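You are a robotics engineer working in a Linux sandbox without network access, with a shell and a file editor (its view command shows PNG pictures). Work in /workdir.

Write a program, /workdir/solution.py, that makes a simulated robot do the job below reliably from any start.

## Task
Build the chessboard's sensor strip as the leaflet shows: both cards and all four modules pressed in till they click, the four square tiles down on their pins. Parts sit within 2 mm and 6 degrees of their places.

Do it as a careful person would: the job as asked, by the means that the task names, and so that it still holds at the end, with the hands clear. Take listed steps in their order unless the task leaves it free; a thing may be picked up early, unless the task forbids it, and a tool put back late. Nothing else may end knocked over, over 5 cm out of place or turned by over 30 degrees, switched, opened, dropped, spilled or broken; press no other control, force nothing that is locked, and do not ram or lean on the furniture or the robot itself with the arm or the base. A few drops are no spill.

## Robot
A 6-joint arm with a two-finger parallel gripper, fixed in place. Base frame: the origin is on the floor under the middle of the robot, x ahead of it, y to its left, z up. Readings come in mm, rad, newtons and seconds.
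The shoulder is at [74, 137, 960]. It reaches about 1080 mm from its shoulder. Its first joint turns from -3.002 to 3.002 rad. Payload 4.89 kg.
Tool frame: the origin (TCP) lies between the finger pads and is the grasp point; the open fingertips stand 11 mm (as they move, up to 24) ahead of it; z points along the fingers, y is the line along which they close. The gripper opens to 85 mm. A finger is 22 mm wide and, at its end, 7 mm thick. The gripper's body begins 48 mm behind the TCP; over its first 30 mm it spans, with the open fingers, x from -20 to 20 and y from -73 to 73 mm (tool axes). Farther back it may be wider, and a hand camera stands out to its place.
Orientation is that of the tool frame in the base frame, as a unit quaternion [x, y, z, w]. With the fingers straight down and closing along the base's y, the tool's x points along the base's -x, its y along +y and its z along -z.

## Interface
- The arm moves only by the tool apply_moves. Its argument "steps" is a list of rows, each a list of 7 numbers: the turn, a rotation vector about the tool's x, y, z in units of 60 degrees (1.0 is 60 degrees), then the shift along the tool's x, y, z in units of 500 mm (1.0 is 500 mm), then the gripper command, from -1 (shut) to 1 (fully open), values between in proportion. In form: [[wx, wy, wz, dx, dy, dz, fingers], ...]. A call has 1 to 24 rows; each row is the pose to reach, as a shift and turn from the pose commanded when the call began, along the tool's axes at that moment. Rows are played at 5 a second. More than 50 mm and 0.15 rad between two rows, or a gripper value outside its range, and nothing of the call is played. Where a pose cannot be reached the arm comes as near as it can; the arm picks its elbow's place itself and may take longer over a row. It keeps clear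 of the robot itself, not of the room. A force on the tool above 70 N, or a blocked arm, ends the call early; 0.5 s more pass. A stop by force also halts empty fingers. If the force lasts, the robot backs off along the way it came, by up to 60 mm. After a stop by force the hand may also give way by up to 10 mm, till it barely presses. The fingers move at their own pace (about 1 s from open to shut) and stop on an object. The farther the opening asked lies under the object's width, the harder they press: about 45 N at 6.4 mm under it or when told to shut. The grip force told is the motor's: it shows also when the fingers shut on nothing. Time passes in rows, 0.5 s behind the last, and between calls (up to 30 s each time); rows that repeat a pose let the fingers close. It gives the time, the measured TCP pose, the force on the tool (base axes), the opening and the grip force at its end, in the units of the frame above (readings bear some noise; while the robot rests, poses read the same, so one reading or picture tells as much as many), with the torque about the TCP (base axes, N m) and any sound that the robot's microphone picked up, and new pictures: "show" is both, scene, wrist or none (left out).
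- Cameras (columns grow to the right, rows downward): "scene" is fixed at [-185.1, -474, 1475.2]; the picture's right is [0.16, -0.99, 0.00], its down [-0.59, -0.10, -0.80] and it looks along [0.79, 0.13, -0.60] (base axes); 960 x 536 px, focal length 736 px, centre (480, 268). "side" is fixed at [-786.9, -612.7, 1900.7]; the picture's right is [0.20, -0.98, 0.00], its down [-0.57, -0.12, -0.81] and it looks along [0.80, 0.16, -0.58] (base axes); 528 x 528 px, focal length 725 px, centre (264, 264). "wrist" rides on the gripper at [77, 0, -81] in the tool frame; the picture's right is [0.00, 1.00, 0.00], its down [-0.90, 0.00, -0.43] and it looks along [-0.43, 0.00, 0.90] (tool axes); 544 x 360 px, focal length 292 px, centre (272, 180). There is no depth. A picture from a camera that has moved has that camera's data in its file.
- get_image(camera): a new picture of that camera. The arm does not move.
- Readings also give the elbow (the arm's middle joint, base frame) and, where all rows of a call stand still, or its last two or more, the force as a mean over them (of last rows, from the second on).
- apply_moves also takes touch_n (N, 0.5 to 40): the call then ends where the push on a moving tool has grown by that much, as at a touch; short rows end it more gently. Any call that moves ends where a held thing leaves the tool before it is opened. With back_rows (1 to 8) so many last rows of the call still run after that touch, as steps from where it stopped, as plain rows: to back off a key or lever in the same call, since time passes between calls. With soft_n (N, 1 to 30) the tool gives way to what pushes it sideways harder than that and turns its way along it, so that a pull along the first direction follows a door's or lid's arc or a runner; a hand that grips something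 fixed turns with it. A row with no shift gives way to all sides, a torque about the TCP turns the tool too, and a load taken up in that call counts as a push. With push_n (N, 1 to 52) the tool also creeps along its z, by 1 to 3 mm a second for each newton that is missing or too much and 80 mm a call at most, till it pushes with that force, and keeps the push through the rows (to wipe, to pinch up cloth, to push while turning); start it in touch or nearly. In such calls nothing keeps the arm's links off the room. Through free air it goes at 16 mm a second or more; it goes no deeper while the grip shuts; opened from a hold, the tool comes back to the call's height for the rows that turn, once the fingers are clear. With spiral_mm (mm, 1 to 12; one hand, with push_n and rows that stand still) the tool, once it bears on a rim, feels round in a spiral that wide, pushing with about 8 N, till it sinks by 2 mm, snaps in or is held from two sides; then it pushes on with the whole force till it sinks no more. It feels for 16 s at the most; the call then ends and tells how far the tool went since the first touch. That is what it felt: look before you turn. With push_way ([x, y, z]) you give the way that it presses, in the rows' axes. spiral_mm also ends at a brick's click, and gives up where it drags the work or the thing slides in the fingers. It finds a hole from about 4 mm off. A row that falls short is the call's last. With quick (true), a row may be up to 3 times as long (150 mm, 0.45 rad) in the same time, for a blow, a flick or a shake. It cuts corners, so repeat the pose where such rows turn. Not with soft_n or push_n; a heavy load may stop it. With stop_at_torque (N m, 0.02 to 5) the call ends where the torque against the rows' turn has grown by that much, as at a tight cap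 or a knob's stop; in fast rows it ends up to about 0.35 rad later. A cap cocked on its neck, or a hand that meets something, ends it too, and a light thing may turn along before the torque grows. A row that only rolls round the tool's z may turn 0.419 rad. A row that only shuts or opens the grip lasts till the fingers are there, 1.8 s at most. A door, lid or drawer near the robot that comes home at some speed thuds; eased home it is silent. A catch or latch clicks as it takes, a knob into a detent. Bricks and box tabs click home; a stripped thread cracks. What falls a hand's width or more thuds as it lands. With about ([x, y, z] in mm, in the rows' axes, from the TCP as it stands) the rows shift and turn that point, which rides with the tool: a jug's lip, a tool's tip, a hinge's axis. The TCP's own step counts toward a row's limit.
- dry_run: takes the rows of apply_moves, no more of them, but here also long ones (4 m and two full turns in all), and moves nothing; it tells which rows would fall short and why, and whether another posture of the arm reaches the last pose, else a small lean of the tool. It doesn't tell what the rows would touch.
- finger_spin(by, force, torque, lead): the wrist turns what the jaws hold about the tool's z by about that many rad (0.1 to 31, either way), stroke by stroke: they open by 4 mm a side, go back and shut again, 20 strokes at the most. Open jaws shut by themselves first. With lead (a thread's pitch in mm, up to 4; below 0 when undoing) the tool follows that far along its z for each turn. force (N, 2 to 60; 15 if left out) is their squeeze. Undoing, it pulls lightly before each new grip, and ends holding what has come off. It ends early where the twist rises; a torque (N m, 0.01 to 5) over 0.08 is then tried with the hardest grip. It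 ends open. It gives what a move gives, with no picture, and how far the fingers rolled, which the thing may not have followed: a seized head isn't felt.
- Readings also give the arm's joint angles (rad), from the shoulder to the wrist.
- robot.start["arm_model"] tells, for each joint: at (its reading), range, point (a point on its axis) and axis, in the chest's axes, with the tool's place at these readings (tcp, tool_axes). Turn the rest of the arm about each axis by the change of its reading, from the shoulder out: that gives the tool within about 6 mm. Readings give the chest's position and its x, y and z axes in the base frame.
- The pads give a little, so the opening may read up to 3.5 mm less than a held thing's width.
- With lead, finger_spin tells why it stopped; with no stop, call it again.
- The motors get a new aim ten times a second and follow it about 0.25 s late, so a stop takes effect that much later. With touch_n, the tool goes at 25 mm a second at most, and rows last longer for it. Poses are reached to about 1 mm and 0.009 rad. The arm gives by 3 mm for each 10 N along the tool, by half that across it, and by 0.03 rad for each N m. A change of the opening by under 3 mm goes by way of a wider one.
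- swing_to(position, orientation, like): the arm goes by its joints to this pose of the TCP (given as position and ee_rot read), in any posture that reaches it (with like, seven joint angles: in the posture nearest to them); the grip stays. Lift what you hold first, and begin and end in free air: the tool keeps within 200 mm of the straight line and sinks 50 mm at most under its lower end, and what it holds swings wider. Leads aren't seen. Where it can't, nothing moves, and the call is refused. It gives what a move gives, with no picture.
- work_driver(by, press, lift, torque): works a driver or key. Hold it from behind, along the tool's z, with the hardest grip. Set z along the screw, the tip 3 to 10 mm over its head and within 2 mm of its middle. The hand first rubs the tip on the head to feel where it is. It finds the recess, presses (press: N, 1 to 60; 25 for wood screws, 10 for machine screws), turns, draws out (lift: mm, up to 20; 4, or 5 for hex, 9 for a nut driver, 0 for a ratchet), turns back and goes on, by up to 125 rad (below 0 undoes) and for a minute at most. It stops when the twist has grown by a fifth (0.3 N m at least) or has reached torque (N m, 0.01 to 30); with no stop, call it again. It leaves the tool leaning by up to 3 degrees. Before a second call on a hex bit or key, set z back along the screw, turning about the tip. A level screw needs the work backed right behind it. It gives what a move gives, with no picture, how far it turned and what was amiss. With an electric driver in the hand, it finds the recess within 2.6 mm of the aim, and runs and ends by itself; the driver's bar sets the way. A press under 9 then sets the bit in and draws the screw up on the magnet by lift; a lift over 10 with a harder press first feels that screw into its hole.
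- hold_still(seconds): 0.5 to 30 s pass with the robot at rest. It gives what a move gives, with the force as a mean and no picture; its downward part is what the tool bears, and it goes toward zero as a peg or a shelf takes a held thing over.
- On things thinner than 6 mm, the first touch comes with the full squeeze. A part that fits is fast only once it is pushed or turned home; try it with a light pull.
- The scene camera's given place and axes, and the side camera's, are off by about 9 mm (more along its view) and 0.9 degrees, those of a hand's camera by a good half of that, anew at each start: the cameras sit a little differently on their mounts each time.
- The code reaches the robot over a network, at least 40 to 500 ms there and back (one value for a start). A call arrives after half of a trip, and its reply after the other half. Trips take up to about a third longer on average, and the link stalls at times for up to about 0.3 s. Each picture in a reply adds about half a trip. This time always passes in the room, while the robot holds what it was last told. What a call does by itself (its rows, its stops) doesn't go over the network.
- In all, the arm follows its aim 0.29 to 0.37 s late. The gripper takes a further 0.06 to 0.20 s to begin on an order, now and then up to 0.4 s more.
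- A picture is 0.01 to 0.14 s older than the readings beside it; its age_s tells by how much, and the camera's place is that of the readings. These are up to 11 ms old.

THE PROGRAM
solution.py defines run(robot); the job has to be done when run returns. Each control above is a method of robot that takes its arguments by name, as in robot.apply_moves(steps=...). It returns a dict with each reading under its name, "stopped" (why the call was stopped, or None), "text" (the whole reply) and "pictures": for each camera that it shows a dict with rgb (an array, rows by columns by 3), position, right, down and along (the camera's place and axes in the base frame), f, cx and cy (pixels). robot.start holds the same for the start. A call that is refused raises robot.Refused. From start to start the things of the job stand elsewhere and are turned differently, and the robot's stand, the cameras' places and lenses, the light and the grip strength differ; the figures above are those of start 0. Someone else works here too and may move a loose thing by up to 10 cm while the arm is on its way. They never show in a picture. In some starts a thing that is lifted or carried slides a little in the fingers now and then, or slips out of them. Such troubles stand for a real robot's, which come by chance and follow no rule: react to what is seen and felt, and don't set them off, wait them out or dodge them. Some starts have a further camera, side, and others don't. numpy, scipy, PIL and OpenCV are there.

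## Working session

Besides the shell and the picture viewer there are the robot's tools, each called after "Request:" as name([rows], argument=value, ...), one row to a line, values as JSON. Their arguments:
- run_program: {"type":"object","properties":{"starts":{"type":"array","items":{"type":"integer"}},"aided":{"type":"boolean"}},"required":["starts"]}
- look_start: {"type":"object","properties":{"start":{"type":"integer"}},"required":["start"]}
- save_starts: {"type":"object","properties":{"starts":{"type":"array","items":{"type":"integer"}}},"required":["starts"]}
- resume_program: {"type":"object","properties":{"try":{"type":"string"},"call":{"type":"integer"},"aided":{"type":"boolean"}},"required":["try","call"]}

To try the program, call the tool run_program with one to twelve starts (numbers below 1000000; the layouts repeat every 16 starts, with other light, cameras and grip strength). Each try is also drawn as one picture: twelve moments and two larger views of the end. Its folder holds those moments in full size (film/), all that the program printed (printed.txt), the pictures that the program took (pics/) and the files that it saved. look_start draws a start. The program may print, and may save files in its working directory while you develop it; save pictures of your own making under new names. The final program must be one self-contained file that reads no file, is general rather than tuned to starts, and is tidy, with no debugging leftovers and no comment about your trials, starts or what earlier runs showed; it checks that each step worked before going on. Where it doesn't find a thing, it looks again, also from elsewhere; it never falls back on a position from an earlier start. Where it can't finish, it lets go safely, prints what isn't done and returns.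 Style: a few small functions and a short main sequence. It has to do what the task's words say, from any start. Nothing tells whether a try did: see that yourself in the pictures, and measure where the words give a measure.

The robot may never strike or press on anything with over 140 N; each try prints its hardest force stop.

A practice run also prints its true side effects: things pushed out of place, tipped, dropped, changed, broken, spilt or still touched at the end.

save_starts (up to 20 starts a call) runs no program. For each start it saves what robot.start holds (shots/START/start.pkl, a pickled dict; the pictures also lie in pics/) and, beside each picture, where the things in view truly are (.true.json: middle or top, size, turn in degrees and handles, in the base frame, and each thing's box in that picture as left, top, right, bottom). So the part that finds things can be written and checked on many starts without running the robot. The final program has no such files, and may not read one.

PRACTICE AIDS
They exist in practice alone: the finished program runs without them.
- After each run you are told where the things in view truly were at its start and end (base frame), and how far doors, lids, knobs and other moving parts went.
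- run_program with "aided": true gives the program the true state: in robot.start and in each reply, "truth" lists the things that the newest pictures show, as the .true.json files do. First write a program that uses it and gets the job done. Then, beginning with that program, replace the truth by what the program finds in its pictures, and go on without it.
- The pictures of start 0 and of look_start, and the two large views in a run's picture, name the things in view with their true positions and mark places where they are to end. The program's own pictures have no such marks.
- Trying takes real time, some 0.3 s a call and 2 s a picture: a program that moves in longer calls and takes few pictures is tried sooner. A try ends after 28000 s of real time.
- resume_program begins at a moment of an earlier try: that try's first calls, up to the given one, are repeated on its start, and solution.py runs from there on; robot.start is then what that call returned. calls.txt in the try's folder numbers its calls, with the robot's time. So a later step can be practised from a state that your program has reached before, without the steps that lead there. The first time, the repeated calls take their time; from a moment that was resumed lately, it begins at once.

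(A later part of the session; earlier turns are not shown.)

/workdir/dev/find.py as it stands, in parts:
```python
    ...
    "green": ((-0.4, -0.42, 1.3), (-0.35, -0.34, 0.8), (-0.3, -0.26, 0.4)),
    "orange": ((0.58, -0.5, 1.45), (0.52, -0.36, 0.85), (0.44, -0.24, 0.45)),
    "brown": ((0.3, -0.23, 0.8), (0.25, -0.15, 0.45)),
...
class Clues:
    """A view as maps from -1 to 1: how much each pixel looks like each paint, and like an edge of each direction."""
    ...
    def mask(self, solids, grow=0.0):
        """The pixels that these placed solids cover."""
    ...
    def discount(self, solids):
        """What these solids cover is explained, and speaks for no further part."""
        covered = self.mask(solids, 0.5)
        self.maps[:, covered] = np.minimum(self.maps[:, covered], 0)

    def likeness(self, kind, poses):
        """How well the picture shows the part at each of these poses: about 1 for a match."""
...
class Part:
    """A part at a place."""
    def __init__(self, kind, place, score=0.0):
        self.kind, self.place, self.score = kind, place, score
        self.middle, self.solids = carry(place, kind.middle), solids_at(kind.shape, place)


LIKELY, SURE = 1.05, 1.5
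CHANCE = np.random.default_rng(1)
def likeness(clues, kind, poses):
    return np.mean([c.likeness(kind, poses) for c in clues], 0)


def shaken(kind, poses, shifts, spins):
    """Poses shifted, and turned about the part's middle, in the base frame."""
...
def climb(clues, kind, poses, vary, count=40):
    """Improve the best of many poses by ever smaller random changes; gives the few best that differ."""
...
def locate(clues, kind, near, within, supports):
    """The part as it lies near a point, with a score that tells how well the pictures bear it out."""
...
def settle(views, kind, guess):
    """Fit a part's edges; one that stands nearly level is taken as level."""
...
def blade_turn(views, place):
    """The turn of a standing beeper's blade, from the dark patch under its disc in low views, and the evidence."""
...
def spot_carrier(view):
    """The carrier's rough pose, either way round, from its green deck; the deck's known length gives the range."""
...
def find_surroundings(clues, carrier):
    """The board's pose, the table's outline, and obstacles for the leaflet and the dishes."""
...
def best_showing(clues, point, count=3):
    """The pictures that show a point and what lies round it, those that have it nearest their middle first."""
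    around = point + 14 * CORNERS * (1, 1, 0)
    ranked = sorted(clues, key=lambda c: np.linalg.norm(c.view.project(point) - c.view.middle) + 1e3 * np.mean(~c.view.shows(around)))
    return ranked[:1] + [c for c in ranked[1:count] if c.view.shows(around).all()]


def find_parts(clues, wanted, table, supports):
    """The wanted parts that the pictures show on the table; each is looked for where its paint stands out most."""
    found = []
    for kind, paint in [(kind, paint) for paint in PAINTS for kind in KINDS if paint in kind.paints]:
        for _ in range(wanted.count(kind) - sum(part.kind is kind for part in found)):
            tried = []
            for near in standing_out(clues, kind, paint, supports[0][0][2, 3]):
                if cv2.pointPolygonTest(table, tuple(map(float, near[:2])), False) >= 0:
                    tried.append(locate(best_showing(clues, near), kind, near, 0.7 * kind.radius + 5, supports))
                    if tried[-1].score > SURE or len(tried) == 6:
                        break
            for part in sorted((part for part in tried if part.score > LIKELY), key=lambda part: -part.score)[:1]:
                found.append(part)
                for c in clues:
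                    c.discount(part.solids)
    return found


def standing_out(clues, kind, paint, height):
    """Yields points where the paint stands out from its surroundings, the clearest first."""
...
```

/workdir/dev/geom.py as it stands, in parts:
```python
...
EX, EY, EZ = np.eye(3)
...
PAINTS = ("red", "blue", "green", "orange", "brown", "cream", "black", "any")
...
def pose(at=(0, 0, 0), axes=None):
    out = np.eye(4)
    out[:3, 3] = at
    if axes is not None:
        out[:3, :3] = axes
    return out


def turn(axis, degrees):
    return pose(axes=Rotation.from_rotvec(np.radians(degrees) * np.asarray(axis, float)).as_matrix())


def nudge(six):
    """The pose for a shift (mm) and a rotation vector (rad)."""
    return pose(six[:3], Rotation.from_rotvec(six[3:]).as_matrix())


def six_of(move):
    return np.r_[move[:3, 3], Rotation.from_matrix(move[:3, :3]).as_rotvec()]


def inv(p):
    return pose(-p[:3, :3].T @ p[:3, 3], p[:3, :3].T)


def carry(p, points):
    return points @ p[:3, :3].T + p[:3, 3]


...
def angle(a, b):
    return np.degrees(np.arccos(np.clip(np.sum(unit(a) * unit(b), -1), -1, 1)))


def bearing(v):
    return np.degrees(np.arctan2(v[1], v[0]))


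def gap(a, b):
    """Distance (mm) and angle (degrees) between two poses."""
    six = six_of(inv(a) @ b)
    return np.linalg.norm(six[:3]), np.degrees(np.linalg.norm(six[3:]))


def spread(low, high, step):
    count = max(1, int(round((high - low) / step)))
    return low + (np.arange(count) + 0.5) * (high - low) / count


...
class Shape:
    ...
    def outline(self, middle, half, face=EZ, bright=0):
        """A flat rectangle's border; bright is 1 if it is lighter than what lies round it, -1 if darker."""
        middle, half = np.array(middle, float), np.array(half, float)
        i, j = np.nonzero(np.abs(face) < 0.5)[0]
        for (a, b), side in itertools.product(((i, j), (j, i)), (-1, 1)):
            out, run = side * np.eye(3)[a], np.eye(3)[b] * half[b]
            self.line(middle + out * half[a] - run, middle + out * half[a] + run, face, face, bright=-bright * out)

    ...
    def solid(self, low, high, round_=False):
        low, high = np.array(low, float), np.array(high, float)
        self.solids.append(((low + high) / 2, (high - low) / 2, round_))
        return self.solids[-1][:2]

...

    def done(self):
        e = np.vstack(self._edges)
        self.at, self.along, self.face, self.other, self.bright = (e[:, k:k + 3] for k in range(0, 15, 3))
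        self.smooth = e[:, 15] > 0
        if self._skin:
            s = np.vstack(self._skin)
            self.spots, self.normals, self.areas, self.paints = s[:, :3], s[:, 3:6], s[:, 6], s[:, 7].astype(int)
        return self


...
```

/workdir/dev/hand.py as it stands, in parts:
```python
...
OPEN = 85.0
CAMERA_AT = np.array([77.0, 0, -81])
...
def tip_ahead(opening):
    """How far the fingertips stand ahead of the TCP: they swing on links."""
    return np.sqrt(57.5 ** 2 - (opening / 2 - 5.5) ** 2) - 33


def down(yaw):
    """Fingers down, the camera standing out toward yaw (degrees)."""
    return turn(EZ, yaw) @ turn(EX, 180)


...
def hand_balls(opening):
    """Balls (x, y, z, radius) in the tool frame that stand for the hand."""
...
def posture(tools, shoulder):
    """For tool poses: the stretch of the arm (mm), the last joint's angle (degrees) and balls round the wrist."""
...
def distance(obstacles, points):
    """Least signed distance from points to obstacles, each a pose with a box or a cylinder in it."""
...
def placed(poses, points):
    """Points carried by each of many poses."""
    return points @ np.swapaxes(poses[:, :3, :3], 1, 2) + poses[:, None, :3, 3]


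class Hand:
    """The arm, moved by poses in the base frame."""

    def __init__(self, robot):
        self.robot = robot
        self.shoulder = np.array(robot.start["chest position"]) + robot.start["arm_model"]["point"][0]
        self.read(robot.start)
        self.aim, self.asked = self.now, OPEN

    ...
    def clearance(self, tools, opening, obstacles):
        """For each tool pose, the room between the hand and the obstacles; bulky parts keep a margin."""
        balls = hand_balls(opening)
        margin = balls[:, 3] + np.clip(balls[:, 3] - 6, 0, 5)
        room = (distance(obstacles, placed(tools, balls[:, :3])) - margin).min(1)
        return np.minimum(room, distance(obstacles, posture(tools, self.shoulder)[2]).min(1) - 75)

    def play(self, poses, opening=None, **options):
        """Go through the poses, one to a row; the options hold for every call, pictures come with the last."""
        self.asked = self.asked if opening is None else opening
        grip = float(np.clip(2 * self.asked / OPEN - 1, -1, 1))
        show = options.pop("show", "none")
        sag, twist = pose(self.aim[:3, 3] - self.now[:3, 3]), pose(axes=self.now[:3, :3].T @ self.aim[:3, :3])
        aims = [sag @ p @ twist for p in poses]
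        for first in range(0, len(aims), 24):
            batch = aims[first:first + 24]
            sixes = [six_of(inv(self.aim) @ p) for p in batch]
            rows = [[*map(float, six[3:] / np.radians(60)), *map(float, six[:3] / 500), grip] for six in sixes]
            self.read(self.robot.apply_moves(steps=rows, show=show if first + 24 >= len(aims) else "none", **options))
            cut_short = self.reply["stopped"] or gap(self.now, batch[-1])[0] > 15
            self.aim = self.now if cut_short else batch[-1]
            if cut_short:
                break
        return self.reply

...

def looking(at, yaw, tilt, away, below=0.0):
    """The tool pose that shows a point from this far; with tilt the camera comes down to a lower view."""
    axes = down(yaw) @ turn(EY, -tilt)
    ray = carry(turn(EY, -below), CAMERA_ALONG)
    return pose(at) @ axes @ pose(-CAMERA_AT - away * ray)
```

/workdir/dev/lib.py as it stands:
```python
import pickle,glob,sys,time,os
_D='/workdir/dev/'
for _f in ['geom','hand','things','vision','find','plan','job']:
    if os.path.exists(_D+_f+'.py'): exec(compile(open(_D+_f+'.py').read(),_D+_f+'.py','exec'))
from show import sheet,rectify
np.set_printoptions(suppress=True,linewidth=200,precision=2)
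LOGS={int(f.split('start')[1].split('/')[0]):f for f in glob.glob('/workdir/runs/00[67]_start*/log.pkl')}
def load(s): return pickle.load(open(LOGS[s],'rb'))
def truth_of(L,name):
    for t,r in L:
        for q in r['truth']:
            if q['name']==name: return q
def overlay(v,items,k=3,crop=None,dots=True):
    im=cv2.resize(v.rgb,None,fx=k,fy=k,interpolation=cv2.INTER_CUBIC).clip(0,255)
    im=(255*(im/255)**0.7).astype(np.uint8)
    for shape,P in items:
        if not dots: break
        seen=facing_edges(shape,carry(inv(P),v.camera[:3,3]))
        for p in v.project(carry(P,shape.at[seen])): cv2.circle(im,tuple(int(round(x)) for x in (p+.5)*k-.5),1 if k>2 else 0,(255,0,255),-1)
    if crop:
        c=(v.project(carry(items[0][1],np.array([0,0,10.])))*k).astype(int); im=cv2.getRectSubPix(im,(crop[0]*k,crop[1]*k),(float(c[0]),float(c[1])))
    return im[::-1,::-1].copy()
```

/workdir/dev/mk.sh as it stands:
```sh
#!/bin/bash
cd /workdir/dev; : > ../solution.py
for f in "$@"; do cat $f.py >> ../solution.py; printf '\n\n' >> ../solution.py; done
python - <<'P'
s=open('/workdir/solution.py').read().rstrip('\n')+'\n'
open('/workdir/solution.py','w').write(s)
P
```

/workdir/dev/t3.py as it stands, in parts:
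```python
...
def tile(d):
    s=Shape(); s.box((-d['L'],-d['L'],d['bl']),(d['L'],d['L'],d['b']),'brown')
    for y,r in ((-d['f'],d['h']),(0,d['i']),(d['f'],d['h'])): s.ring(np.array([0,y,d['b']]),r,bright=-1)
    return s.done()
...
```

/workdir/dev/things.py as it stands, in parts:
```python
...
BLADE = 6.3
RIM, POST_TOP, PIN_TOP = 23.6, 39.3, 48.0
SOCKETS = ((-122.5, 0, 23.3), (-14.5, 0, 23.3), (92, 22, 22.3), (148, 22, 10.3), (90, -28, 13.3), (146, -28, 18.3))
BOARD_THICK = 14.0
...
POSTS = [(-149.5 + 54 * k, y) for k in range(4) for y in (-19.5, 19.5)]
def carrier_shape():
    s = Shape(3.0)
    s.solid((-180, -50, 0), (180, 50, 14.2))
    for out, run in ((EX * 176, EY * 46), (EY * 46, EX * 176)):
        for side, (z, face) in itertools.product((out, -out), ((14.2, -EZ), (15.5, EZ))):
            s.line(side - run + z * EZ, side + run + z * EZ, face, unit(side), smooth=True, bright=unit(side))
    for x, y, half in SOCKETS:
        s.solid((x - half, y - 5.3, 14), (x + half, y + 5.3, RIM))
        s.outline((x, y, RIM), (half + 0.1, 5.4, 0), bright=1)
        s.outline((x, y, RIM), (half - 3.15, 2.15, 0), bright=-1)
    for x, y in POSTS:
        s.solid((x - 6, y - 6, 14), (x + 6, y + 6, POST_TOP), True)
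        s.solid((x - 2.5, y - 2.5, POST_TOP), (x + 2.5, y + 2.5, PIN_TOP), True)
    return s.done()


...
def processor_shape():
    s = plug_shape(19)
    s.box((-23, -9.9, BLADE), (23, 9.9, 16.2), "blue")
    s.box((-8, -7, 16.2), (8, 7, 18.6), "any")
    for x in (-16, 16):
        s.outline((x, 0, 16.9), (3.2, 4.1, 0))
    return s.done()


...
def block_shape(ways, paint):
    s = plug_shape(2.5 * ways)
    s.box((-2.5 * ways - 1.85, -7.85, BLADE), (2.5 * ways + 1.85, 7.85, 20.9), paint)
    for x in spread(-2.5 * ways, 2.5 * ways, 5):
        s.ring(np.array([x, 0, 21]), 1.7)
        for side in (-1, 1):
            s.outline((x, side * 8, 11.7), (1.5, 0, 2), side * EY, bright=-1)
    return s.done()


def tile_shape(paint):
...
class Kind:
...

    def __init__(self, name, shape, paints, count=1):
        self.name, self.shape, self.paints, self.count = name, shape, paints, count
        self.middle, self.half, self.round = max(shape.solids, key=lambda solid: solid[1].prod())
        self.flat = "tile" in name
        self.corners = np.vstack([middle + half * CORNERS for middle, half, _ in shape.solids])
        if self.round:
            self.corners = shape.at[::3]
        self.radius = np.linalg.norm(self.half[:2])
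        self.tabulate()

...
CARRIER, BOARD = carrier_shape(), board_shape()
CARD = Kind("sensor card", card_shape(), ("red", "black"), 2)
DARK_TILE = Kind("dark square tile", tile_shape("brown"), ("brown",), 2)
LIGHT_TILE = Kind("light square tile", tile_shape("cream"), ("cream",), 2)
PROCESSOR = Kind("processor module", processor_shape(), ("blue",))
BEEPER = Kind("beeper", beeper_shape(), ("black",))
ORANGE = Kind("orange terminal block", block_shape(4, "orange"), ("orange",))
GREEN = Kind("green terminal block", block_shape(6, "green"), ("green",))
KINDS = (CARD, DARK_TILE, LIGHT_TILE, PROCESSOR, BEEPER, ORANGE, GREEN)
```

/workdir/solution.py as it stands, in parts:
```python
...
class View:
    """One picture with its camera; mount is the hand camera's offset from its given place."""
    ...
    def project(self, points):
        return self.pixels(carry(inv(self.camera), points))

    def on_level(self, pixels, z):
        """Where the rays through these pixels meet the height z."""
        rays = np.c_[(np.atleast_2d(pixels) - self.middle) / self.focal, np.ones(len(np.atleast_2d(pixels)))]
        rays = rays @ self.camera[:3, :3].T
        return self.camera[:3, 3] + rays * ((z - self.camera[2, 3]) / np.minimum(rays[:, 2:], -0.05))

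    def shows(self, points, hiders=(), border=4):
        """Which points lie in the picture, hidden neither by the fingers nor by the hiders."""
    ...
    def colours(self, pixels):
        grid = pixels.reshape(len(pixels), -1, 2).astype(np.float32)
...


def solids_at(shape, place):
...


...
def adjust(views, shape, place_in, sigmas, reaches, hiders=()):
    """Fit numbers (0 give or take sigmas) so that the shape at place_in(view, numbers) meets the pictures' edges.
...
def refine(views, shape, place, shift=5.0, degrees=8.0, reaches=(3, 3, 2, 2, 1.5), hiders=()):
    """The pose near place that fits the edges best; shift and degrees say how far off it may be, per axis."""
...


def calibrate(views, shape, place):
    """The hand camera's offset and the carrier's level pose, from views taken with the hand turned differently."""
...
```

```bash
cd /workdir/dev; python - <<'EOF'
# ---- geom: repainting
g=open('geom.py').read()
g=g.replace('''    def done(self):''','''    def repaint(self, middle, half, paint):
        for skin in self._skin:
            skin[np.all(np.abs(skin[:, :3] - middle) <= half, 1), 7] = PAINTS.index(paint)

    def done(self):''')
open('geom.py','w').write(g)
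t=open('things.py').read()
t=t.replace('''        s.outline((x, 0, 16.9), (3.2, 4.1, 0))
''','''        s.outline((x, 0, 16.9), (3.2, 4.1, 0))
        s.repaint((x, 0, 16.2), (3.2, 4.1, 1), "any")
''')
t=t.replace('''            s.outline((x, side * 8, 11.7), (1.5, 0, 2), side * EY, bright=-1)
''','''            s.outline((x, side * 8, 11.7), (1.5, 0, 2), side * EY, bright=-1)
    s.repaint((0, 0, 21), (2.5 * ways, 1.7, 1), "any")
    s.repaint((0, 0, 11.7), (2.5 * ways, 9, 2), "any")
''')
t=t.replace("s.solid((-180, -50, 0), (180, 50, 14.2))","s.solid((-180, -50, 0), (180, 50, 14.2))")
t=t.replace("KINDS = (CARD, DARK_TILE, LIGHT_TILE, PROCESSOR, BEEPER, ORANGE, GREEN)\n",'''KINDS = (LIGHT_TILE, DARK_TILE, PROCESSOR, GREEN, ORANGE, CARD, BEEPER)

# The leaflet's steps in their order: each part with its seat on the carrier.
PLUG_SEATS = [pose((x, y, RIM - BLADE)) for x, y, _ in SOCKETS]
TILE_SEATS = [pose((x, 0, POST_TOP)) for x, _ in POSTS[::2]]
STEPS = list(zip((CARD, CARD, DARK_TILE, DARK_TILE, LIGHT_TILE, LIGHT_TILE, PROCESSOR, BEEPER, ORANGE, GREEN),
                 PLUG_SEATS[:2] + TILE_SEATS[::2] + TILE_SEATS[1::2] + PLUG_SEATS[2:]))
''')
t=t.replace("def __init__(self, name, shape, paints, count=1):\n        self.name, self.shape, self.paints, self.count = name, shape, paints, count","def __init__(self, name, shape, *paints):\n        self.name, self.shape, self.paints = name, shape, [PAINTS.index(paint) for paint in paints]")
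for a,b in (('("red", "black"), 2','"red", "black"'),('("brown",), 2','"brown"'),('("cream",), 2','"cream"'),('("blue",)','"blue"'),('("black",)','"black"'),('("orange",)','"orange"'),('("green",)','"green"')): t=t.replace(a,b)
open('things.py','w').write(t)

s=open('find.py').read()
a=s.index('def find_parts(')
s=s[:a]+'''def standing_out(clues, kind, height):
    """Yields points where a part's paint stands out from its surroundings, the clearest first."""
    heats = []
    for c in clues:
        scale = c.view.focal / (c.view.camera[2, 3] - height)
        small, big = (int(size * scale) | 1 for size in (1.3 * kind.half[:2].min(), 4 * kind.radius))
        odds = np.maximum(c.maps[kind.paints], 0)
        heats.append(np.max([cv2.blur(o, (small, small)) - cv2.blur(o, (big, big)) for o in odds], 0))
    for _ in range(60):
        best = np.argmax([heat.max() for heat in heats])
        if heats[best].max() < 0.1:
            return
        point = clues[best].view.on_level(np.unravel_index(heats[best].argmax(), heats[best].shape)[::-1], height)[0]
        yield point
        for c, heat in zip(clues, heats):
            heat[c.mask([(pose(point), (0, np.array([17, 17, 12]), False))])] = 0
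'''
open('find.py','w').write(s)

h=open('hand.py').read()
a=h.index('class Hand:'); b=h.index('def looking(')
h=h[:a]+'''def clearance(tools, opening, obstacles):
    """For each tool pose, the room between the hand and the obstacles; its bulky parts keep a margin."""
    balls = hand_balls(opening)
    margin = balls[:, 3] + np.clip(balls[:, 3] - 6, 0, 5)
    return (distance(obstacles, placed(tools, balls[:, :3])) - margin).min(1)


def raised(p, by):
    return pose((0, 0, by)) @ p


def backed(tool, by):
    return tool @ pose((0, 0, -by))


class Trouble(Exception):
    """Something did not go as planned."""


class Hand:
    """The arm, moved by poses in the base frame. It crosses the table above ceiling, and clear of what is tall."""

    def __init__(self, robot):
        self.robot, self.clicks = robot, 0
        self.shoulder = np.array(robot.start["chest position"]) + robot.start["arm_model"]["point"][0]
        self.read(robot.start)
        self.aim, self.asked = self.now, OPEN
        self.ceiling, self.tall = self.now[2, 3] - 100, []

    def read(self, reply):
        self.reply, self.opening = reply, reply["opening"]
        self.now = pose(reply["position"], Rotation.from_quat(reply["ee_rot"]).as_matrix())
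        self.clicks += any(sound in str(reply.get("heard")) for sound in ("snap", "click"))

    def strain(self, tools, obstacles=()):
        """A cost for each tool pose: 0 where the arm is at ease, infinite where it cannot go."""
        stretch, roll, wrist = posture(tools, self.shoulder)
        able = (stretch > 205) & (stretch < 800) & (np.abs(roll) < 166) & (distance(obstacles, wrist).min(1) > 75)
        return np.where(able, (roll / 250) ** 2 + np.clip((330 - stretch) / 80, 0, 9) + np.clip((stretch - 770) / 40, 0, 9), np.inf)

    def rows(self, poses):
        sixes = [six_of(inv(self.aim) @ p) for p in poses]
        grip = float(np.clip(2 * self.asked / OPEN - 1, -1, 1))
        return [[*map(float, six[3:] / np.radians(60)), *map(float, six[:3] / 500), grip] for six in sixes]

    def play(self, poses, opening=None, show="none", **options):
        """Go through the poses, one to a row; gives why the arm stopped early, if it did."""
        self.asked = self.asked if opening is None else opening
        for first in range(0, len(poses), 24):
            batch, last = poses[first:first + 24], first + 24 >= len(poses)
            self.read(self.robot.apply_moves(steps=self.rows(batch), show=show if last else "none", **options))
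            elsewhere = self.reply["stopped"] or "push_n" in options or gap(self.now, batch[-1])[0] > 12
            self.aim = self.now if elsewhere else batch[-1]
            if self.reply["stopped"]:
                break
            if elsewhere and not last:
                return self.play(self.way(self.aim, poses[first + 24]) + poses[first + 25:], show=show, **options)
        return self.reply["stopped"]

    def way(self, start, goal, step=45.0):
        """Poses from start to goal; the hand rolls the way round that the last joint allows."""
        def split(tool):
            lean = Rotation.align_vectors([tool[:3, 2]], [-EZ])[0]
            return np.r_[tool[:3, 3], lean.as_rotvec()], bearing(lean.inv().apply(tool[:3, 0]))

        (a, yaw_a), (b, yaw_b) = split(start), split(goal)
        swing = (bearing(b[:3] - self.shoulder) - bearing(a[:3] - self.shoulder) + 180) % 360 - 180
        roll = posture(start, self.shoulder)[1] - posture(goal, self.shoulder)[1] + swing
        roll += (yaw_b - yaw_a - roll + 180) % 360 - 180
        count = np.ceil(max(np.linalg.norm(b[:3] - a[:3]) / step, np.hypot(np.linalg.norm(b[3:] - a[3:]), np.radians(roll)) / 0.135, 1))
        return [nudge(a + (b - a) * t) @ down(yaw_a + roll * t) for t in np.arange(1, count + 1) / count]

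    def route(self, start, goal):
        """Poses that lead up till the whole hand is above the ceiling, across, and down to the goal."""
        balls = hand_balls(min(self.asked, 30))
        floor = self.ceiling + max(np.max(balls[:, 3] - balls[:, :3] @ end[2, :3]) for end in (start, goal))
        for floor in floor + np.arange(0, 121, 40):
            stops = [start] + [raised(end, floor - end[2, 3]) for end in (start, goal) if end[2, 3] < floor - 3] + [goal]
            poses = [p for a, b in zip(stops, stops[1:]) for p in self.way(a, b)]
            room = clearance(np.array(poses), OPEN, self.tall)
            if room.min() > min(room[0], room[-1], 10) - 1:
                break
        return poses

    def can_visit(self, *goals):
        """Asks the robot whether its arm gets to these poses one after the other."""
        poses = [p for a, b in zip((self.aim,) + goals, goals) for p in self.route(a, b)]
        chosen = np.unique(np.linspace(len(poses) - 1, 0, 23).round().astype(int))
        try:
            return "would fall short" not in self.robot.dry_run(steps=self.rows([poses[k] for k in chosen]))
        except self.robot.Refused:
            return False

    def follow(self, poses, opening=None, **options):
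        """Go through the poses and come to rest on the last, or raise Trouble."""
        stopped = self.play(poses + poses[-1:] * 2, opening, **options)
        off = gap(self.now, poses[-1])
        if stopped or off[0] > 8 or off[1] > 4:
            raise Trouble(str(stopped or "the arm fell short").split(";")[0])

    def line(self, goal, opening=None, step=20.0, **options):
        self.follow(self.way(self.aim, goal, step), opening, **options)

    def travel(self, goal, opening=None, **options):
        self.follow(self.route(self.aim, goal), opening, **options)

    def feel(self, goal, newtons, step=1.5):
        """Go toward the goal till something is touched; gives whether it was."""
        return bool(self.play(self.way(self.aim, goal, step), touch_n=newtons))

    def press(self, newtons, rows=6, **options):
        """Push straight down with this force."""
        self.play([self.aim] * rows, push_n=newtons, push_way=[float(c) for c in -self.aim[2, :3]], **options)

    def grip(self, opening, **options):
        self.play([self.aim], opening, **options)


'''+h[b:]
open('hand.py','w').write(h)
EOF
cat > bench.py <<'EOF'
# ---------------------------------------------------------------- what is known of the work place

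NARROW = 12.0


def look_from(hand, tools, costs, opening=None):
    """Go to the cheapest of these tool poses that the arm gets to and take a picture; gives that pose's number."""
    for k in [k for k in np.argsort(costs)[:12] if np.isfinite(costs[k])]:
        if hand.can_visit(tools[k]):
            hand.travel(tools[k], opening, show="wrist")
            return k
    return None


def look_at(hand, point, yaw, tilt, away, opening=None):
    """Take a picture of a point, as nearly as the arm allows from the side and tilt asked; gives whether it could."""
    changes = np.array(list(itertools.product(range(-180, 180, 15), range(-20, 51, 10))))
    tools = np.array([looking(point, yaw + a, tilt + b, away) for a, b in changes])
    return look_from(hand, tools, np.abs(changes) @ (0.04, 0.05) + 0.3 * hand.strain(tools), opening) is not None


def sight_carrier(hand, rough, mount):
    """Look down on where the carrier roughly is; gives its pose, the right way round, or None."""
    yaw = min((bearing(rough[:3, 0]) + side for side in (-90, 90)), key=lambda y: hand.strain(looking(rough[:3, 3], y, -5, 400)[None])[0])
    if not look_at(hand, rough[:3, 3], yaw, -5, 400):
        return None
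    view = View(hand.reply, mount=mount)
    spotted = spot_carrier(view)
    if spotted is None:
        return None
    fits = [refine([view], CARRIER, spotted @ turn(EZ, half), 6, (0.01, 0.01, 2), (5, 4, 3, 2, 1.5)) for half in (0, 180)]
    return max(fits, key=lambda fit: fit[1][0])[0]


def first_guesses(hand):
    """Yields rough poses of the carrier: from the fixed cameras, then from the hand's camera all round the robot."""
    for name in ("scene", "side"):
        if name in hand.robot.start["pictures"]:
            yield spot_carrier(View(hand.robot.get_image(camera=name), name))
    for degrees in (-45, -20, -70, 10, 40, 70) * 2:
        if look_at(hand, carry(pose(hand.shoulder) @ turn(EZ, degrees), np.array([620, 0, -200])), degrees + 180, -5, 480):
            yield spot_carrier(View(hand.reply))


def measure_carrier(hand):
    """The hand camera's true mount, the carrier's pose, and the board's grey as that camera shows it."""
    for rough in first_guesses(hand):
        rough = None if rough is None else sight_carrier(hand, rough, np.eye(4))
        if rough is None:
            continue
        hand.ceiling, views = rough[2, 3] + PIN_TOP + 20, []
        for x, yaw, tilt in ((-90, 180, 0), (-60, 270, 22), (60, 270, -22), (90, 0, 0)):
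            if look_at(hand, carry(rough, np.array([x, 0, 20])), bearing(rough[:3, 0]) + yaw, tilt, 195, OPEN):
                views.append(View(hand.reply))
        mount, carrier, shares = calibrate(views, CARRIER, rough) if len(views) > 2 else (None, None, [0])
        if min(shares) > 0.55:
            board = carry(carrier, np.array([(x, y, 0) for x in range(-200, 200, 5) for y in (-100, -85, 85)]))
            greys = [v.colours(v.project(board[v.shows(board)])) for v in views]
            return mount, carrier, np.median(np.vstack(greys), 0)
    raise Trouble("the carrier was not found")


class Bench:
    """The carrier, what stands round it, the parts that lie loose and the steps that are done."""

    def __init__(self, hand):
        self.hand, self.loose, self.done, self.surveys, self.board = hand, [], [], 0, None
        self.mount, self.carrier, self.white = measure_carrier(hand)
        self.survey()

    def clues(self):
        """The newest picture; what is built already is explained."""
        clues = Clues(View(self.hand.reply, mount=self.mount), self.white, self.carrier)
        clues.discount(self.built())
        return clues

    def built(self):
        return [solid for kind, seat in self.done for solid in solids_at(kind.shape, self.carrier @ seat)]

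    def supports(self):
        table = (self.board, ((-BOARD_THICK - 30) * EZ, np.array([900, 900, 30]), False))
        return [table] + solids_at(BOARD, self.board) + solids_at(CARRIER, self.carrier) + self.built()

    def obstacles(self, but=None):
        return self.supports() + self.hand.tall + [solid for part in self.loose if part is not but for solid in part.solids]

    def survey(self):
        """Look over the whole table, each time from other places, and note where the loose parts lie."""
        middle = self.carrier @ pose((0, -40, 0)) if self.board is None else self.board
        shift, clues = CHANCE.uniform(-40, 40, 2) * (self.surveys > 0), []
        for x, y in ((330, 100), (330, -90), (110, -90), (110, 100), (-110, 100), (-110, -90), (-330, -90), (-330, 100)):
            if look_at(self.hand, carry(middle, np.r_[shift * (1, 0.5) + (x, y), 0]), bearing(middle[:3, 0]) - 90, -15, 335, NARROW):
                clues.append(self.clues())
        if self.board is None:
            self.board, self.table, self.hand.tall = find_surroundings(clues, self.carrier)
        self.surveys += 1
        for c in clues:
            c.discount(self.hand.tall)
        known, self.loose = self.loose, []
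        for part in known:
            seeing = best_showing(clues, part.middle)
            if likeness(seeing, part.kind, part.place[None])[0] > 0.7:
                self.note(part, clues)
        for kind in KINDS:
            had = [k for k, _ in self.done] + [part.kind for part in self.loose]
            for _ in range([k for k, _ in STEPS].count(kind) - had.count(kind)):
                self.note(self.seek(kind, clues), clues)

    def note(self, part, clues):
        if part:
            self.loose.append(part)
            for c in clues:
                c.discount(part.solids)

    def seek(self, kind, clues):
        """The likeliest part of a kind in the pictures, if any; the deck's own print must not pass for one."""
        tried = []
        for near in standing_out(clues, kind, self.board[2, 3] + 7):
            if cv2.pointPolygonTest(self.table, (float(near[0]), float(near[1])), False) >= 0:
                part = locate(best_showing(clues, near), kind, near, 0.7 * kind.radius + 5, self.supports())
                part.score -= 0.2 * np.all(np.abs(carry(inv(self.carrier), part.middle)[:2]) < (180, 50))
                tried.append(part)
                if part.score > SURE or len(tried) == 6:
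                    break
        return max((part for part in tried if part.score > LIKELY), key=lambda part: part.score, default=None)

    def close_views(self, part, count, tilt, away, below=0.0):
        """Pictures of a part from different sides, past whatever could hide it."""
        obstacles = self.obstacles(but=part)
        yaws, tilts = np.array(list(itertools.product(range(0, 360, 15), tilt - np.arange(-12, 37, 4)))).T
        tools = np.array([looking(part.middle, y, t, away, below) for y, t in zip(yaws, tilts)])
        sight = part.middle + (placed(tools, CAMERA_AT[None]) - part.middle) * np.linspace(0.15, 0.6, 12)[:, None]
        costs = np.abs(tilts - tilt) / 12 + 0.5 * self.hand.strain(tools, obstacles) + CHANCE.uniform(0, 0.2, len(tools))
        costs += np.where(clearance(tools, OPEN, obstacles) > 6, 0, np.inf) + 3 * (distance(obstacles, sight).min(1) < 5)
        clues = []
        for _ in range(count):
            k = look_from(self.hand, tools, costs, OPEN)
            if k is not None:
                clues.append(self.clues())
                costs += 3 * np.cos(np.radians(yaws - yaws[k])) ** 4
        return clues

    def examine(self, rough):
        """Look closely at a loose part; gives it as it lies now, with the pictures taken."""
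        kind, clues = rough.kind, self.close_views(rough, 2, 14, 170)
        if not clues:
            raise Trouble("the hand's camera cannot be brought to it")
        others = [solid for other in self.loose if other is not rough for solid in other.solids]
        for c in clues:
            c.discount(others)
        part = locate(clues, kind, rough.middle, 12, self.supports())
        if part.score < LIKELY or min(c.likeness(kind, part.place[None])[0] for c in clues) < 0.35:
            self.loose.remove(rough)
            raise Trouble("it is not where it was seen")
        self.loose[self.loose.index(rough)] = part
        if kind.round and part.place[2, 2] > 0.99:
            degrees, evidence = blade_turn([c.view for c in self.close_views(part, 3, 38, 140, 12)], part.place)
            part.place, part.turn_known = part.place @ turn(EZ, degrees), evidence > 0.6
        return part, [c.view for c in clues]

    def track_carrier(self, hiders):
        """Bring the carrier's pose up to date from the newest picture; gives whether that shows it."""
        view = View(self.hand.reply, mount=self.mount)
        fit, shares = refine([view], CARRIER, self.carrier, (3, 3, 0.01), (0.01, 0.01, 0.7), (6, 4, 3, 2, 1.5), hiders + self.built())
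        if shares[0] > 0.45:
            self.carrier = fit
        return shares[0] > 0.45

    def refind_carrier(self):
        found = sight_carrier(self.hand, self.carrier, self.mount)
        if found is None:
            raise Trouble("the carrier is not where it was")
        self.carrier = raised(found, self.carrier[2, 3] - found[2, 3])
        self.track_carrier([])
EOF
cat > plan.py <<'EOF'
# ---------------------------------------------------------------- choosing a grip

BACK_OFF = 35.0


class Plan:
    """A grip (the tool's pose in the part's frame), the finger openings, and the goal: a seat or a resting place."""

    def __init__(self, grip, width, opening, goal, final):
        self.grip, self.width, self.opening, self.goal, self.final = grip, width, opening, goal, final


def grips(kind, spin):
    """The grips that close along the part's y turned by spin degrees: poses, a cost for a poor hold, the width."""
    length, half_width = kind.half[1::-1] if spin == 90 else kind.half[:2]
    frame, tip = pose(kind.middle) @ turn(EZ, spin), tip_ahead(2 * half_width)
    length = 2 if kind.round else length
    face = carry(frame, np.array([(x, 0, z) for x in spread(-length, length, 2) for z in spread(-kind.half[2], kind.half[2], 1)]))
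    choices = np.array(list(itertools.product([a for a in range(-24, 25, 8) if a == 0 or abs(a) < length - 8], np.arange(-1.5, 8, 1.25))))
    pitches = np.array([frame @ turn(EY, pitch) @ down(yaw) for pitch in range(-180, 180, 8) for yaw in (0, 180)] + [frame @ down(0), frame @ down(180)])
    poses = (pitches[:, None] @ np.array([pose((0, 0, deep - tip)) for _, deep in choices])).copy()
    poses[..., :3, 3] += choices[:, :1] * frame[:3, 0]
    poses, choices = poses.reshape(-1, 4, 4), np.tile(choices, (len(pitches), 1))
    local = (face - poses[:, None, :3, 3]) @ poses[:, :3, :3]
    hold = np.sum((np.abs(local[..., 0]) < 11) & (local[..., 2] < tip), 1) / min(len(face), 11 * 2 * kind.half[2])
    costs = 4 * np.clip(1 - hold, 0, 1) ** 2 + (choices[:, 0] / 16) ** 2 - 0.04 * choices[:, 1]
    return poses[hold > 0.25], costs[hold > 0.25], 2 * half_width


def lean(tools):
    return angle(tools[..., :3, 2], -EZ)


def awkwardness(hand, tools, width, opening, obstacles):
    """A cost for taking or leaving a part at each tool pose: in along the open fingers, straight up with them shut."""
    costs = np.maximum(hand.strain(tools, obstacles), hand.strain(raised(tools, 50))) + (lean(tools) / 40) ** 2
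    room = np.where(np.isfinite(costs) & (lean(tools) < 66), 9.0, -9.0)
    checks = [(tools, width)] + [(backed(tools, by), opening) for by in (0, 12, BACK_OFF)] + [(raised(tools, by), width) for by in (12, 30)]
    for poses, gape in checks:
        if np.any(room > 0.6):
            room[room > 0.6] = np.minimum(room[room > 0.6], clearance(poses[room > 0.6], gape, obstacles))
    return np.where(room > 0.6, costs + 1.5 * np.clip(1 - room / 3, 0, 1) ** 2, np.inf)


def resting_places(bench, part, rolls):
    """Poses on the emptiest places of the board in which the part, rolled so, can be left."""
    kind = part.kind
    spots = carry(bench.board, np.array([(x, y, 0) for x in range(-240, 321, 20) for y in range(-120, 101, 20)]))
    room = distance(bench.obstacles(but=part)[2:], spots + 5 * EZ)
    costs = np.where(room > kind.radius + 8, -np.minimum(room, kind.radius + 45), np.inf) + CHANCE.uniform(0, 4, len(spots))
    costs += np.abs(np.linalg.norm(spots - bench.hand.shoulder, axis=1) - 640) / 12 + np.linalg.norm(spots - part.middle, axis=1) / 50
    places = []
    for _ in range(3):
        spot = spots[costs.argmin()]
        costs += 100 * (np.linalg.norm(spots - spot, axis=1) < 70)
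        for roll in rolls:
            lying = turn(EX, roll) @ pose(-kind.middle)
            lying = raised(lying, -carry(lying, kind.corners)[:, 2].min())
            places += [pose(spot) @ turn(EZ, yaw) @ lying for yaw in range(0, 360, 30)]
    return np.array(places)


def choose_plan(hand, bench, part, seat, daring):
    """Take the part straight to its seat if any grip allows; else stand it up, or first lay it on its side."""
    kind, obstacles, options = part.kind, bench.obstacles(but=part), []
    for spin in range(0, 180, 15 if kind.round else 90):
        poses, costs, width = grips(kind, spin)
        for margin in {min(OPEN - width, m) for m in (15, 7)}:
            taking = costs + awkwardness(hand, part.place @ poses, width, width + margin, obstacles)
            taking += 6 / margin + (0.6 * (spin == 90) + CHANCE.uniform(0, 0.6 * daring)) * (not kind.round)
            options.append((poses[np.isfinite(taking)], taking[np.isfinite(taking)], width, width + margin))
    stages = [(np.array([seat, seat @ turn(EZ, 180)]), 38)] * part.turn_known + [(resting_places(bench, part, [0]), 60)]
    stages += [(resting_places(bench, part, [-90, 90]), 60)] * int(part.place[2, 2] < -0.3)
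    for goals, most_lean in stages:
        plans = []
        for poses, taking, width, opening in options:
            leaning = lean(goals[:, None] @ poses)
            guess = np.where(leaning < most_lean, taking + (leaning / 30) ** 2, np.inf)
            chosen = [k for k in np.argsort(guess, None)[:800] if np.isfinite(guess.flat[k])]
            g, k = np.unravel_index(np.array(chosen, int), guess.shape)
            if chosen:
                costs = guess[g, k] + awkwardness(hand, goals[g] @ poses[k], width, opening, obstacles)
                plans += [(costs[n], Plan(poses[k[n]], width, opening, goals[g[n]], len(goals) == 2)) for n in np.argsort(costs)[:30:3]]
        for cost, plan in sorted(plans, key=lambda p: p[0])[:15]:
            if cost < (7 if plan.final else 20) and hand.can_visit(part.place @ plan.grip, plan.goal @ plan.grip):
                return plan
    raise Trouble("the fingers find no room round it")
EOF
cat > job.py <<'EOF'
# ---------------------------------------------------------------- the job

def in_pads(error):
    """What the pads leave of a small error in the tool's frame: they centre and square the part."""
    return nudge(six_of(error) * (1, 0, 1, 0, 1, 0))


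def take(hand, bench, part, views, plan):
    """Grip the part and lift it a little; gives its pose in the tool's frame."""
    kind = part.kind
    hand.travel(backed(part.place @ plan.grip, BACK_OFF), plan.opening, show="wrist")
    clues = bench.clues()
    if clues.likeness(kind, part.place[None])[0] < 0.25:
        raise Trouble("it has been moved")
    target = settle(views + [clues.view], kind, part.place)[0] @ plan.grip
    if hand.feel(target, 5, 5.0) and gap(hand.now, target)[0] > 3:
        hand.line(backed(hand.aim, 20))
        raise Trouble("a finger met something")
    hand.grip(max(plan.width - 10, 0))
    if abs(hand.opening - plan.width) > 3:
        hand.grip(plan.opening)
        hand.line(backed(hand.aim, 20))
        raise Trouble("the fingers missed it")
    bench.loose.remove(part)
    return in_pads(inv(hand.now) @ target) @ inv(plan.grip)


def check_hold(hand, plan):
    if abs(hand.opening - plan.width) > 4:
        raise Trouble("it slipped out of the fingers")


def see_in_hand(hand, bench, kind, held):
    """The part's pose in the tool's frame by the newest picture: it may have slid between the pads."""
    clues, tool = bench.clues(), hand.now

    def vary(poses, scale):
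        x, z, pitch = CHANCE.normal(0, scale, (3, len(poses), 1))
        return shaken(kind, poses, 2.5 * (x * tool[:3, 0] + z * tool[:3, 2]), 0.08 * pitch * tool[:3, 1])

    def fit(guess, shift, degrees):
        pivot = pose(carry(guess, kind.middle), tool[:3, :3])
        sigmas = np.r_[shift, 0.4, shift, np.radians((0.3, degrees, 0.3))]
        six, shares = adjust([clues.view], kind.shape, lambda view, x: pivot @ nudge(x) @ inv(pivot) @ guess, sigmas, (3, 2, 2, 1.5))
        place = pivot @ in_pads(nudge(six)) @ inv(pivot) @ guess
        return place, clues.likeness(kind, place[None])[0] + shares[0]

    same, score = fit(tool @ held, 0.1, 0.15)
    guesses = climb([clues], kind, vary(np.array([same] * 2000), 2), vary, 20)[0]
    slid, better = max((fit(guess, 1, 2) for guess in guesses[:3]), key=lambda f: f[1])
    return inv(tool) @ (slid if better > score + 0.2 else same)


def let_go(hand, opening):
    hand.grip(opening)
    hand.line(backed(hand.aim, BACK_OFF), step=8, show="wrist")


def set_down(hand, bench, kind, held, plan):
    """Leave the held part on a free place of the board."""
    hand.travel(raised(plan.goal @ inv(held), 30), show="wrist")
    held = see_in_hand(hand, bench, kind, held)
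    hand.line(raised(plan.goal @ inv(held), 9))
    hand.feel(raised(plan.goal @ inv(held), -8), 2.5)
    check_hold(hand, plan)
    bench.loose.append(Part(kind, hand.now @ held))
    let_go(hand, plan.opening)


def push_home(hand, kind, held, seat):
    """Lower the held part on to its seat and press; gives how far above the seat it ends."""
    def height():
        return (hand.now @ held)[2, 3] - seat[2, 3]

    clicks = hand.clicks
    hand.line(raised(seat @ inv(held), 16 if kind.flat else 12))
    hand.feel(raised(seat @ inv(held), -6), 3)
    if kind.flat:
        if height() > 4:
            hand.press(8, 1, spiral_mm=3.5)
        hand.press(6)
        return height()
    for newtons in (12, 25):
        if hand.clicks == clicks:
            hand.press(newtons, 7)
        if hand.clicks == clicks and newtons < 20 and height() > 4.5:
            hand.press(15, 1, spiral_mm=3.5)
    if hand.clicks > clicks:
        hand.press(15, 3)
    return height()


def insert(hand, bench, kind, held, plan, seat):
    """Bring the held part into its seat and let go; gives whether it clicked or is down on its pins."""
    seat = min((seat, seat @ turn(EZ, 180)), key=lambda s: gap(bench.carrier @ s, plan.goal)[1])
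    hand.travel(raised(bench.carrier @ seat @ inv(held), 34), show="wrist")
    for _ in range(3):
        held = see_in_hand(hand, bench, kind, held)
        if not bench.track_carrier(solids_at(kind.shape, hand.now @ held)):
            bench.refind_carrier()
            hand.travel(raised(bench.carrier @ seat @ inv(held), 34), show="wrist")
            continue
        if clearance((bench.carrier @ seat @ inv(held))[None], plan.width, bench.obstacles())[0] < -1:
            break
        clicks = hand.clicks
        height = push_home(hand, kind, held, bench.carrier @ seat)
        check_hold(hand, plan)
        if hand.clicks > clicks or height < (4 if kind.flat else 3):
            let_go(hand, plan.opening)
            return kind.flat or hand.clicks > clicks
        hand.line(raised(hand.aim, 34 - height), step=6, show="wrist")
    part = Part(kind, hand.now @ held)
    places = resting_places(bench, part, [0])
    plan.goal = places[awkwardness(hand, places @ inv(held), plan.width, plan.opening, bench.obstacles()).argmin()]
    set_down(hand, bench, kind, held, plan)
    raise Trouble("it would not go in")


def off_seat(part, seat):
    """How far a part is from its seat: sideways and upward (mm), and in angle (degrees)."""
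    offset = carry(inv(seat), part.place[:3, 3])
    turned = angle(part.place[:3, 2], EZ) if part.kind.round else min(gap(part.place, seat @ turn(EZ, half))[1] for half in (0, 180))
    return np.linalg.norm(offset[:2]), offset[2], turned


def press_on_top(hand, bench, kind, seat):
    """Press a part that sits in its socket with the shut fingertips; gives whether it clicked or is right down."""
    top = kind.corners[np.abs(kind.corners[:, 0]) < 25 * (kind is not CARD) + 100 * (kind is CARD), 2].max() - 2 * (kind is CARD)
    tools = np.array([seat @ pose((0, 0, top + tip_ahead(0))) @ down(yaw) for yaw in (0, 180)])
    tool, clicks = tools[hand.strain(tools).argmin()], hand.clicks
    hand.travel(raised(tool, 14), 0)
    hand.feel(raised(tool, -3), 3)
    hand.press(8 if kind.flat else 28, 10)
    height = hand.now[2, 3] - tool[2, 3]
    hand.play(hand.way(hand.aim, raised(hand.aim, 10)), NARROW)
    return hand.clicks > clicks or height < 0.8


def attempt(hand, bench, kind, seat, number):
    """One go at a step: find a part of that kind and bring it into its seat, or into a better position for that."""
    parts = sorted((part for part in bench.loose if part.kind is kind), key=lambda part: -part.score)
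    if not parts:
        raise Trouble("none is to be seen")
    at_seat = [part for part in parts if off_seat(part, bench.carrier @ seat)[0] < 10]
    part, views = bench.examine((at_seat or parts[number // 2 % len(parts):])[0])
    sideways, upward, degrees = off_seat(part, bench.carrier @ seat)
    if sideways < 2 and upward < 4.5 and degrees < 7 and press_on_top(hand, bench, kind, bench.carrier @ seat):
        bench.loose.remove(part)
        return True
    plan = choose_plan(hand, bench, part, bench.carrier @ seat, number)
    held = take(hand, bench, part, views, plan)
    if not plan.final:
        set_down(hand, bench, kind, held, plan)
        return False
    clicked = insert(hand, bench, kind, held, plan, seat)
    if not clicked:
        bench.loose.append(Part(kind, bench.carrier @ seat))
    return clicked


def do_step(hand, bench, kind, seat):
    lost_track = False
    for number in range(10):
        try:
            if lost_track:
                bench.survey()
            lost_track = False
            if attempt(hand, bench, kind, seat, number):
                bench.done.append((kind, seat))
                return True
        except Trouble as trouble:
            print(f"{kind.name}: {trouble}; looking again")
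            lost_track = True
    return False


def run(robot):
    hand = Hand(robot)
    bench = Bench(hand)
    for kind, seat in STEPS:
        if not do_step(hand, bench, kind, seat):
            print("not done:", kind.name)
            break
    hand.travel(raised(hand.aim, 120), OPEN)
EOF
python - <<'EOF'
s=open('find.py').read()
s=s.replace("self.kind, self.place, self.score = kind, place, score\n","self.kind, self.place, self.score, self.turn_known = kind, place, score, True\n")
open('find.py','w').write(s)
l=open('lib.py').read().replace("'find','plan'","'find','bench','plan'"); open('lib.py','w').write(l)
EOF
cat > dbg.py <<'EOF'
# ======== development only
import pickle, time, traceback
np.set_printoptions(suppress=True, precision=1, linewidth=200)
LOG, STATE = [], {}
_out = open("dbg.txt", "w")
def D(*a):
    h = STATE.get('hand'); print(f"[{STATE.get('n',0)} {h.reply['clock'] if h else 0:.0f}]", *a, file=_out, flush=True)
def deg6(p): return six_of(p) * [1, 1, 1, 57.3, 57.3, 57.3]
def terr(kind, P):
    T = [q for q in STATE.get('truth', []) if q['name'] == kind.name]
    if not T: return ''
    lo, hi = kind.corners.min(0), kind.corners.max(0); c = carry(P, (lo + hi) / 2)
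    q = min(T, key=lambda q: np.linalg.norm(c - q['centre']))
    return 'ERR', np.r_[c - q['centre'], (bearing(P[:3, 0]) - q['yaw'] + 90) % 180 - 90, angle(P[:3, 2], EZ) - q['tilt']], q['tilt']
class Spy:
    def __init__(s, r): s.r, s.start, s.Refused = r, r.start, r.Refused
    def __getattr__(s, n):
        f = getattr(s.r, n)
        def g(**k):
            out = f(**k); STATE['n'] = STATE.get('n', 0) + 1
            if out.get('pictures'):
                if 'truth' in out: STATE['truth'] = out['truth']
                LOG.append((STATE['n'], STATE.get('tag'), {**out, 'pictures': {c: {**p, 'rgb': cv2.imencode('.png', p['rgb'])[1]} for c, p in out['pictures'].items()}}))
            if n == 'dry_run' and 'would fall short' in out: D('  dry', out['text'][:170])
            if n == 'apply_moves':
                if out['stopped'] and 'as much as was asked' not in out['stopped']: D('  STOP', out['stopped'][:90])
                if out.get('heard'): D('  heard', out['heard'])
                if 'spiral_mm' in k: D('  spiral', [l[:200] for l in out['text'].split('\n') if not l.startswith(('clock','position','ee_rot','contact_f','torque','opening','finger_f','joint','elbow','chest','truth','mean'))])
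            return out
        return g
def wrap(owner, name, after):
    f = owner[name] if isinstance(owner, dict) else getattr(owner, name)
    def g(*a, **k):
        old, STATE['tag'] = STATE.get('tag'), name; t = time.process_time()
        try: r = f(*a, **k)
        finally: STATE['tag'] = old
        STATE['dt'] = round(time.process_time() - t, 1); after(r, *a); return r
    owner.__setitem__(name, g) if isinstance(owner, dict) else setattr(owner, name, g)
G_ = globals()
wrap(G_, 'calibrate', lambda r, *a: D('cal', deg6(r[0]), r[1][:3, 3], np.round(r[2] * 100)))
wrap(Bench, 'survey', lambda r, b: (STATE.update(bench=b), D('survey', STATE['dt'], len(b.hand.tall), [(p.kind.name[:5], round(float(p.score), 2), np.round(carry(inv(b.board), p.middle)).astype(int).tolist()) for p in b.loose])))
wrap(Bench, 'examine', lambda r, b, p: D('== examine', p.kind.name, round(r[0].score, 2), np.round(carry(inv(b.board), r[0].middle)), 'tilt', round(angle(r[0].place[:3, 2], EZ)), *terr(p.kind, r[0].place)))
wrap(G_, 'blade_turn', lambda r, v, p: D('  blade', r[0], round(r[1], 2), [int(90 - angle(x.camera[:3, 3] - p[:3, 3], EZ)) for x in v]))
wrap(G_, 'choose_plan', lambda r, h, b, p, *a: D('  plan', STATE['dt'], 'final' if r.final else 'rest', 'w', round(r.width), round(r.opening), 'lean', round(lean(p.place @ r.grip)), round(lean(r.goal @ r.grip)), 'tip', carry(r.grip, tip_ahead(r.width) * EZ)))
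wrap(G_, 'take', lambda r, h, b, p, v, plan: D('  took', h.opening, deg6(r @ plan.grip)))
wrap(G_, 'see_in_hand', lambda r, h, b, k, held: D('  in hand', carry(r, k.middle) - carry(held, k.middle), round(deg6(r @ inv(held))[4], 1), *terr(k, h.now @ r)))
_tc = Bench.track_carrier
def tc(b, hid):
    old = b.carrier; r = _tc(b, hid); D('  carrier', r, deg6(inv(old) @ b.carrier)[[0, 1, 5]].round(2).tolist()); return r
Bench.track_carrier = tc
def st(n):
    def f(r, h, *a):
        s = STATE.get('seat'); D('   ', n, a[-1] if n == 'press' and len(a) == 1 else a[0] if n == 'press' else r, '' if s is None else deg6(inv(s[1]) @ h.now @ s[0]), h.reply['contact_force'])
    return f
wrap(Hand, 'feel', st('feel')); wrap(Hand, 'press', st('press'))
_ph = push_home
def push_home(hand, kind, held, seat):
    STATE['seat'] = (held, seat)
    try: return _ph(hand, kind, held, seat)
    finally: STATE['seat'] = None
wrap(G_, 'press_on_top', lambda r, *a: D('  on top', r))
SAG = []
wrap(Hand, 'follow', lambda r, h, *a: SAG.append(np.r_[h.now[:3, 3] - h.aim[:3, 3], deg6(inv(h.aim) @ h.now)[3:]]))
_hi = Hand.__init__
def hi(h, r): _hi(h, r); STATE['hand'] = h
Hand.__init__ = hi
_ti = Trouble.__init__
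Trouble.__init__ = lambda s, *a: (_ti(s, *a), D('TROUBLE', *a))[0]
_run = run
def run(robot):
    try: _run(Spy(robot))
    except Exception: D(traceback.format_exc()); raise
    finally:
        if SAG: D('sag', (10 * np.mean(SAG, 0)), 10 * np.std(SAG, 0), 'cpu', round(time.process_time()))
        b = STATE.get('bench')
        pickle.dump((LOG, b and dict(mount=b.mount, white=b.white, carrier=b.carrier, board=b.board, tall=b.hand.tall, table=b.table)), open('log.pkl', 'wb'))
EOF
cat > mkd.sh <<'EOF'
#!/bin/bash
/workdir/dev/mk.sh geom hand things vision find bench plan job "$@"; cd /tmp && python -c "
import sys; sys.path.insert(0,'/workdir'); import solution"
EOF
chmod +x mkd.sh; time ./mkd.sh dbg; wc ../solution.py
```

```text
 1460  9607 74603 ../solution.py
real	0m4.323s
user	0m3.607s
sys	0m0.577s
```

Request:
run_program(starts=[0], aided=true)

```text
start 0: the program crashed; ended at 1 s after 1 calls; force stops 0; side effects: none; picture: runs/010_start0/film.png
truly, at the start (base frame, mm): dark square tile middle [804.0, -411.0, 758.0], turned -49.0 degrees; light square tile middle [858.0, -51.0, 754.0], turned 46.0 degrees; dark square tile middle [613.0, -274.0, 759.0], turned 36.0 degrees; light square tile middle [651.0, -176.0, 759.0], turned -28.0 degrees; sensor card middle [507.0, -732.0, 753.0], turned 91.0 degrees; sensor card middle [473.0, -428.0, 764.0], turned -132.0 degrees; processor module middle [512.0, -265.0, 763.0], turned 15.0 degrees; beeper middle [475.0, -614.0, 763.0], turned -64.0 degrees; orange terminal block middle [484.0, -555.0, 764.0], turned 177.0 degrees; green terminal block middle [512.0, -359.0, 764.0], turned -152.0 degrees
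truly, at the end (base frame, mm): dark square tile middle [804.0, -411.0, 758.0], turned -49.0 degrees; light square tile middle [858.0, -51.0, 754.0], turned 46.0 degrees; dark square tile middle [613.0, -274.0, 759.0], turned 36.0 degrees; light square tile middle [651.0, -176.0, 759.0], turned -28.0 degrees; sensor card middle [507.0, -732.0, 753.0], turned 91.0 degrees; sensor card middle [473.0, -428.0, 764.0], turned -132.0 degrees; processor module middle [512.0, -265.0, 763.0], turned 15.0 degrees; beeper middle [475.0, -614.0, 763.0], turned -64.0 degrees; orange terminal block middle [484.0, -555.0, 764.0], turned 177.0 degrees; green terminal block middle [512.0, -359.0, 764.0], turned -152.0 degrees
Traceback (most recent call last):
  File "solution.py", line 1455, in run
    try: _run(Spy(robot))
         ~~~~^^^^^^^^^^^^
  File "solution.py", line 1377, in run
    bench = Bench(hand)
  File "solution.py", line 1001, in __init__
    self.mount, self.carrier, self.white = measure_carrier(hand)
                                           ~~~~~~~~~~~~~~~^^^^^^
  File "solution.py", line 980, in measure_carrier
    for rough in first_guesses(hand):
                 ~~~~~~~~~~~~~^^^^^^
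  File "solution.py", line 972, in first_guesses
    yield spot_carrier(View(hand.robot.get_image(camera=name), name))
                       ~~~~^^^^^^^^^^^^^^^^^^^^^^^^^^^^^^^^^^^^^^^^^
  File "solution.py", line 528, in __init__
    self.tool = pose(reply["position"], Rotation.from_quat(reply["ee_rot"]).as_matrix())
                     ~~~~~^^^^^^^^^^^^
KeyError: 'position'
```

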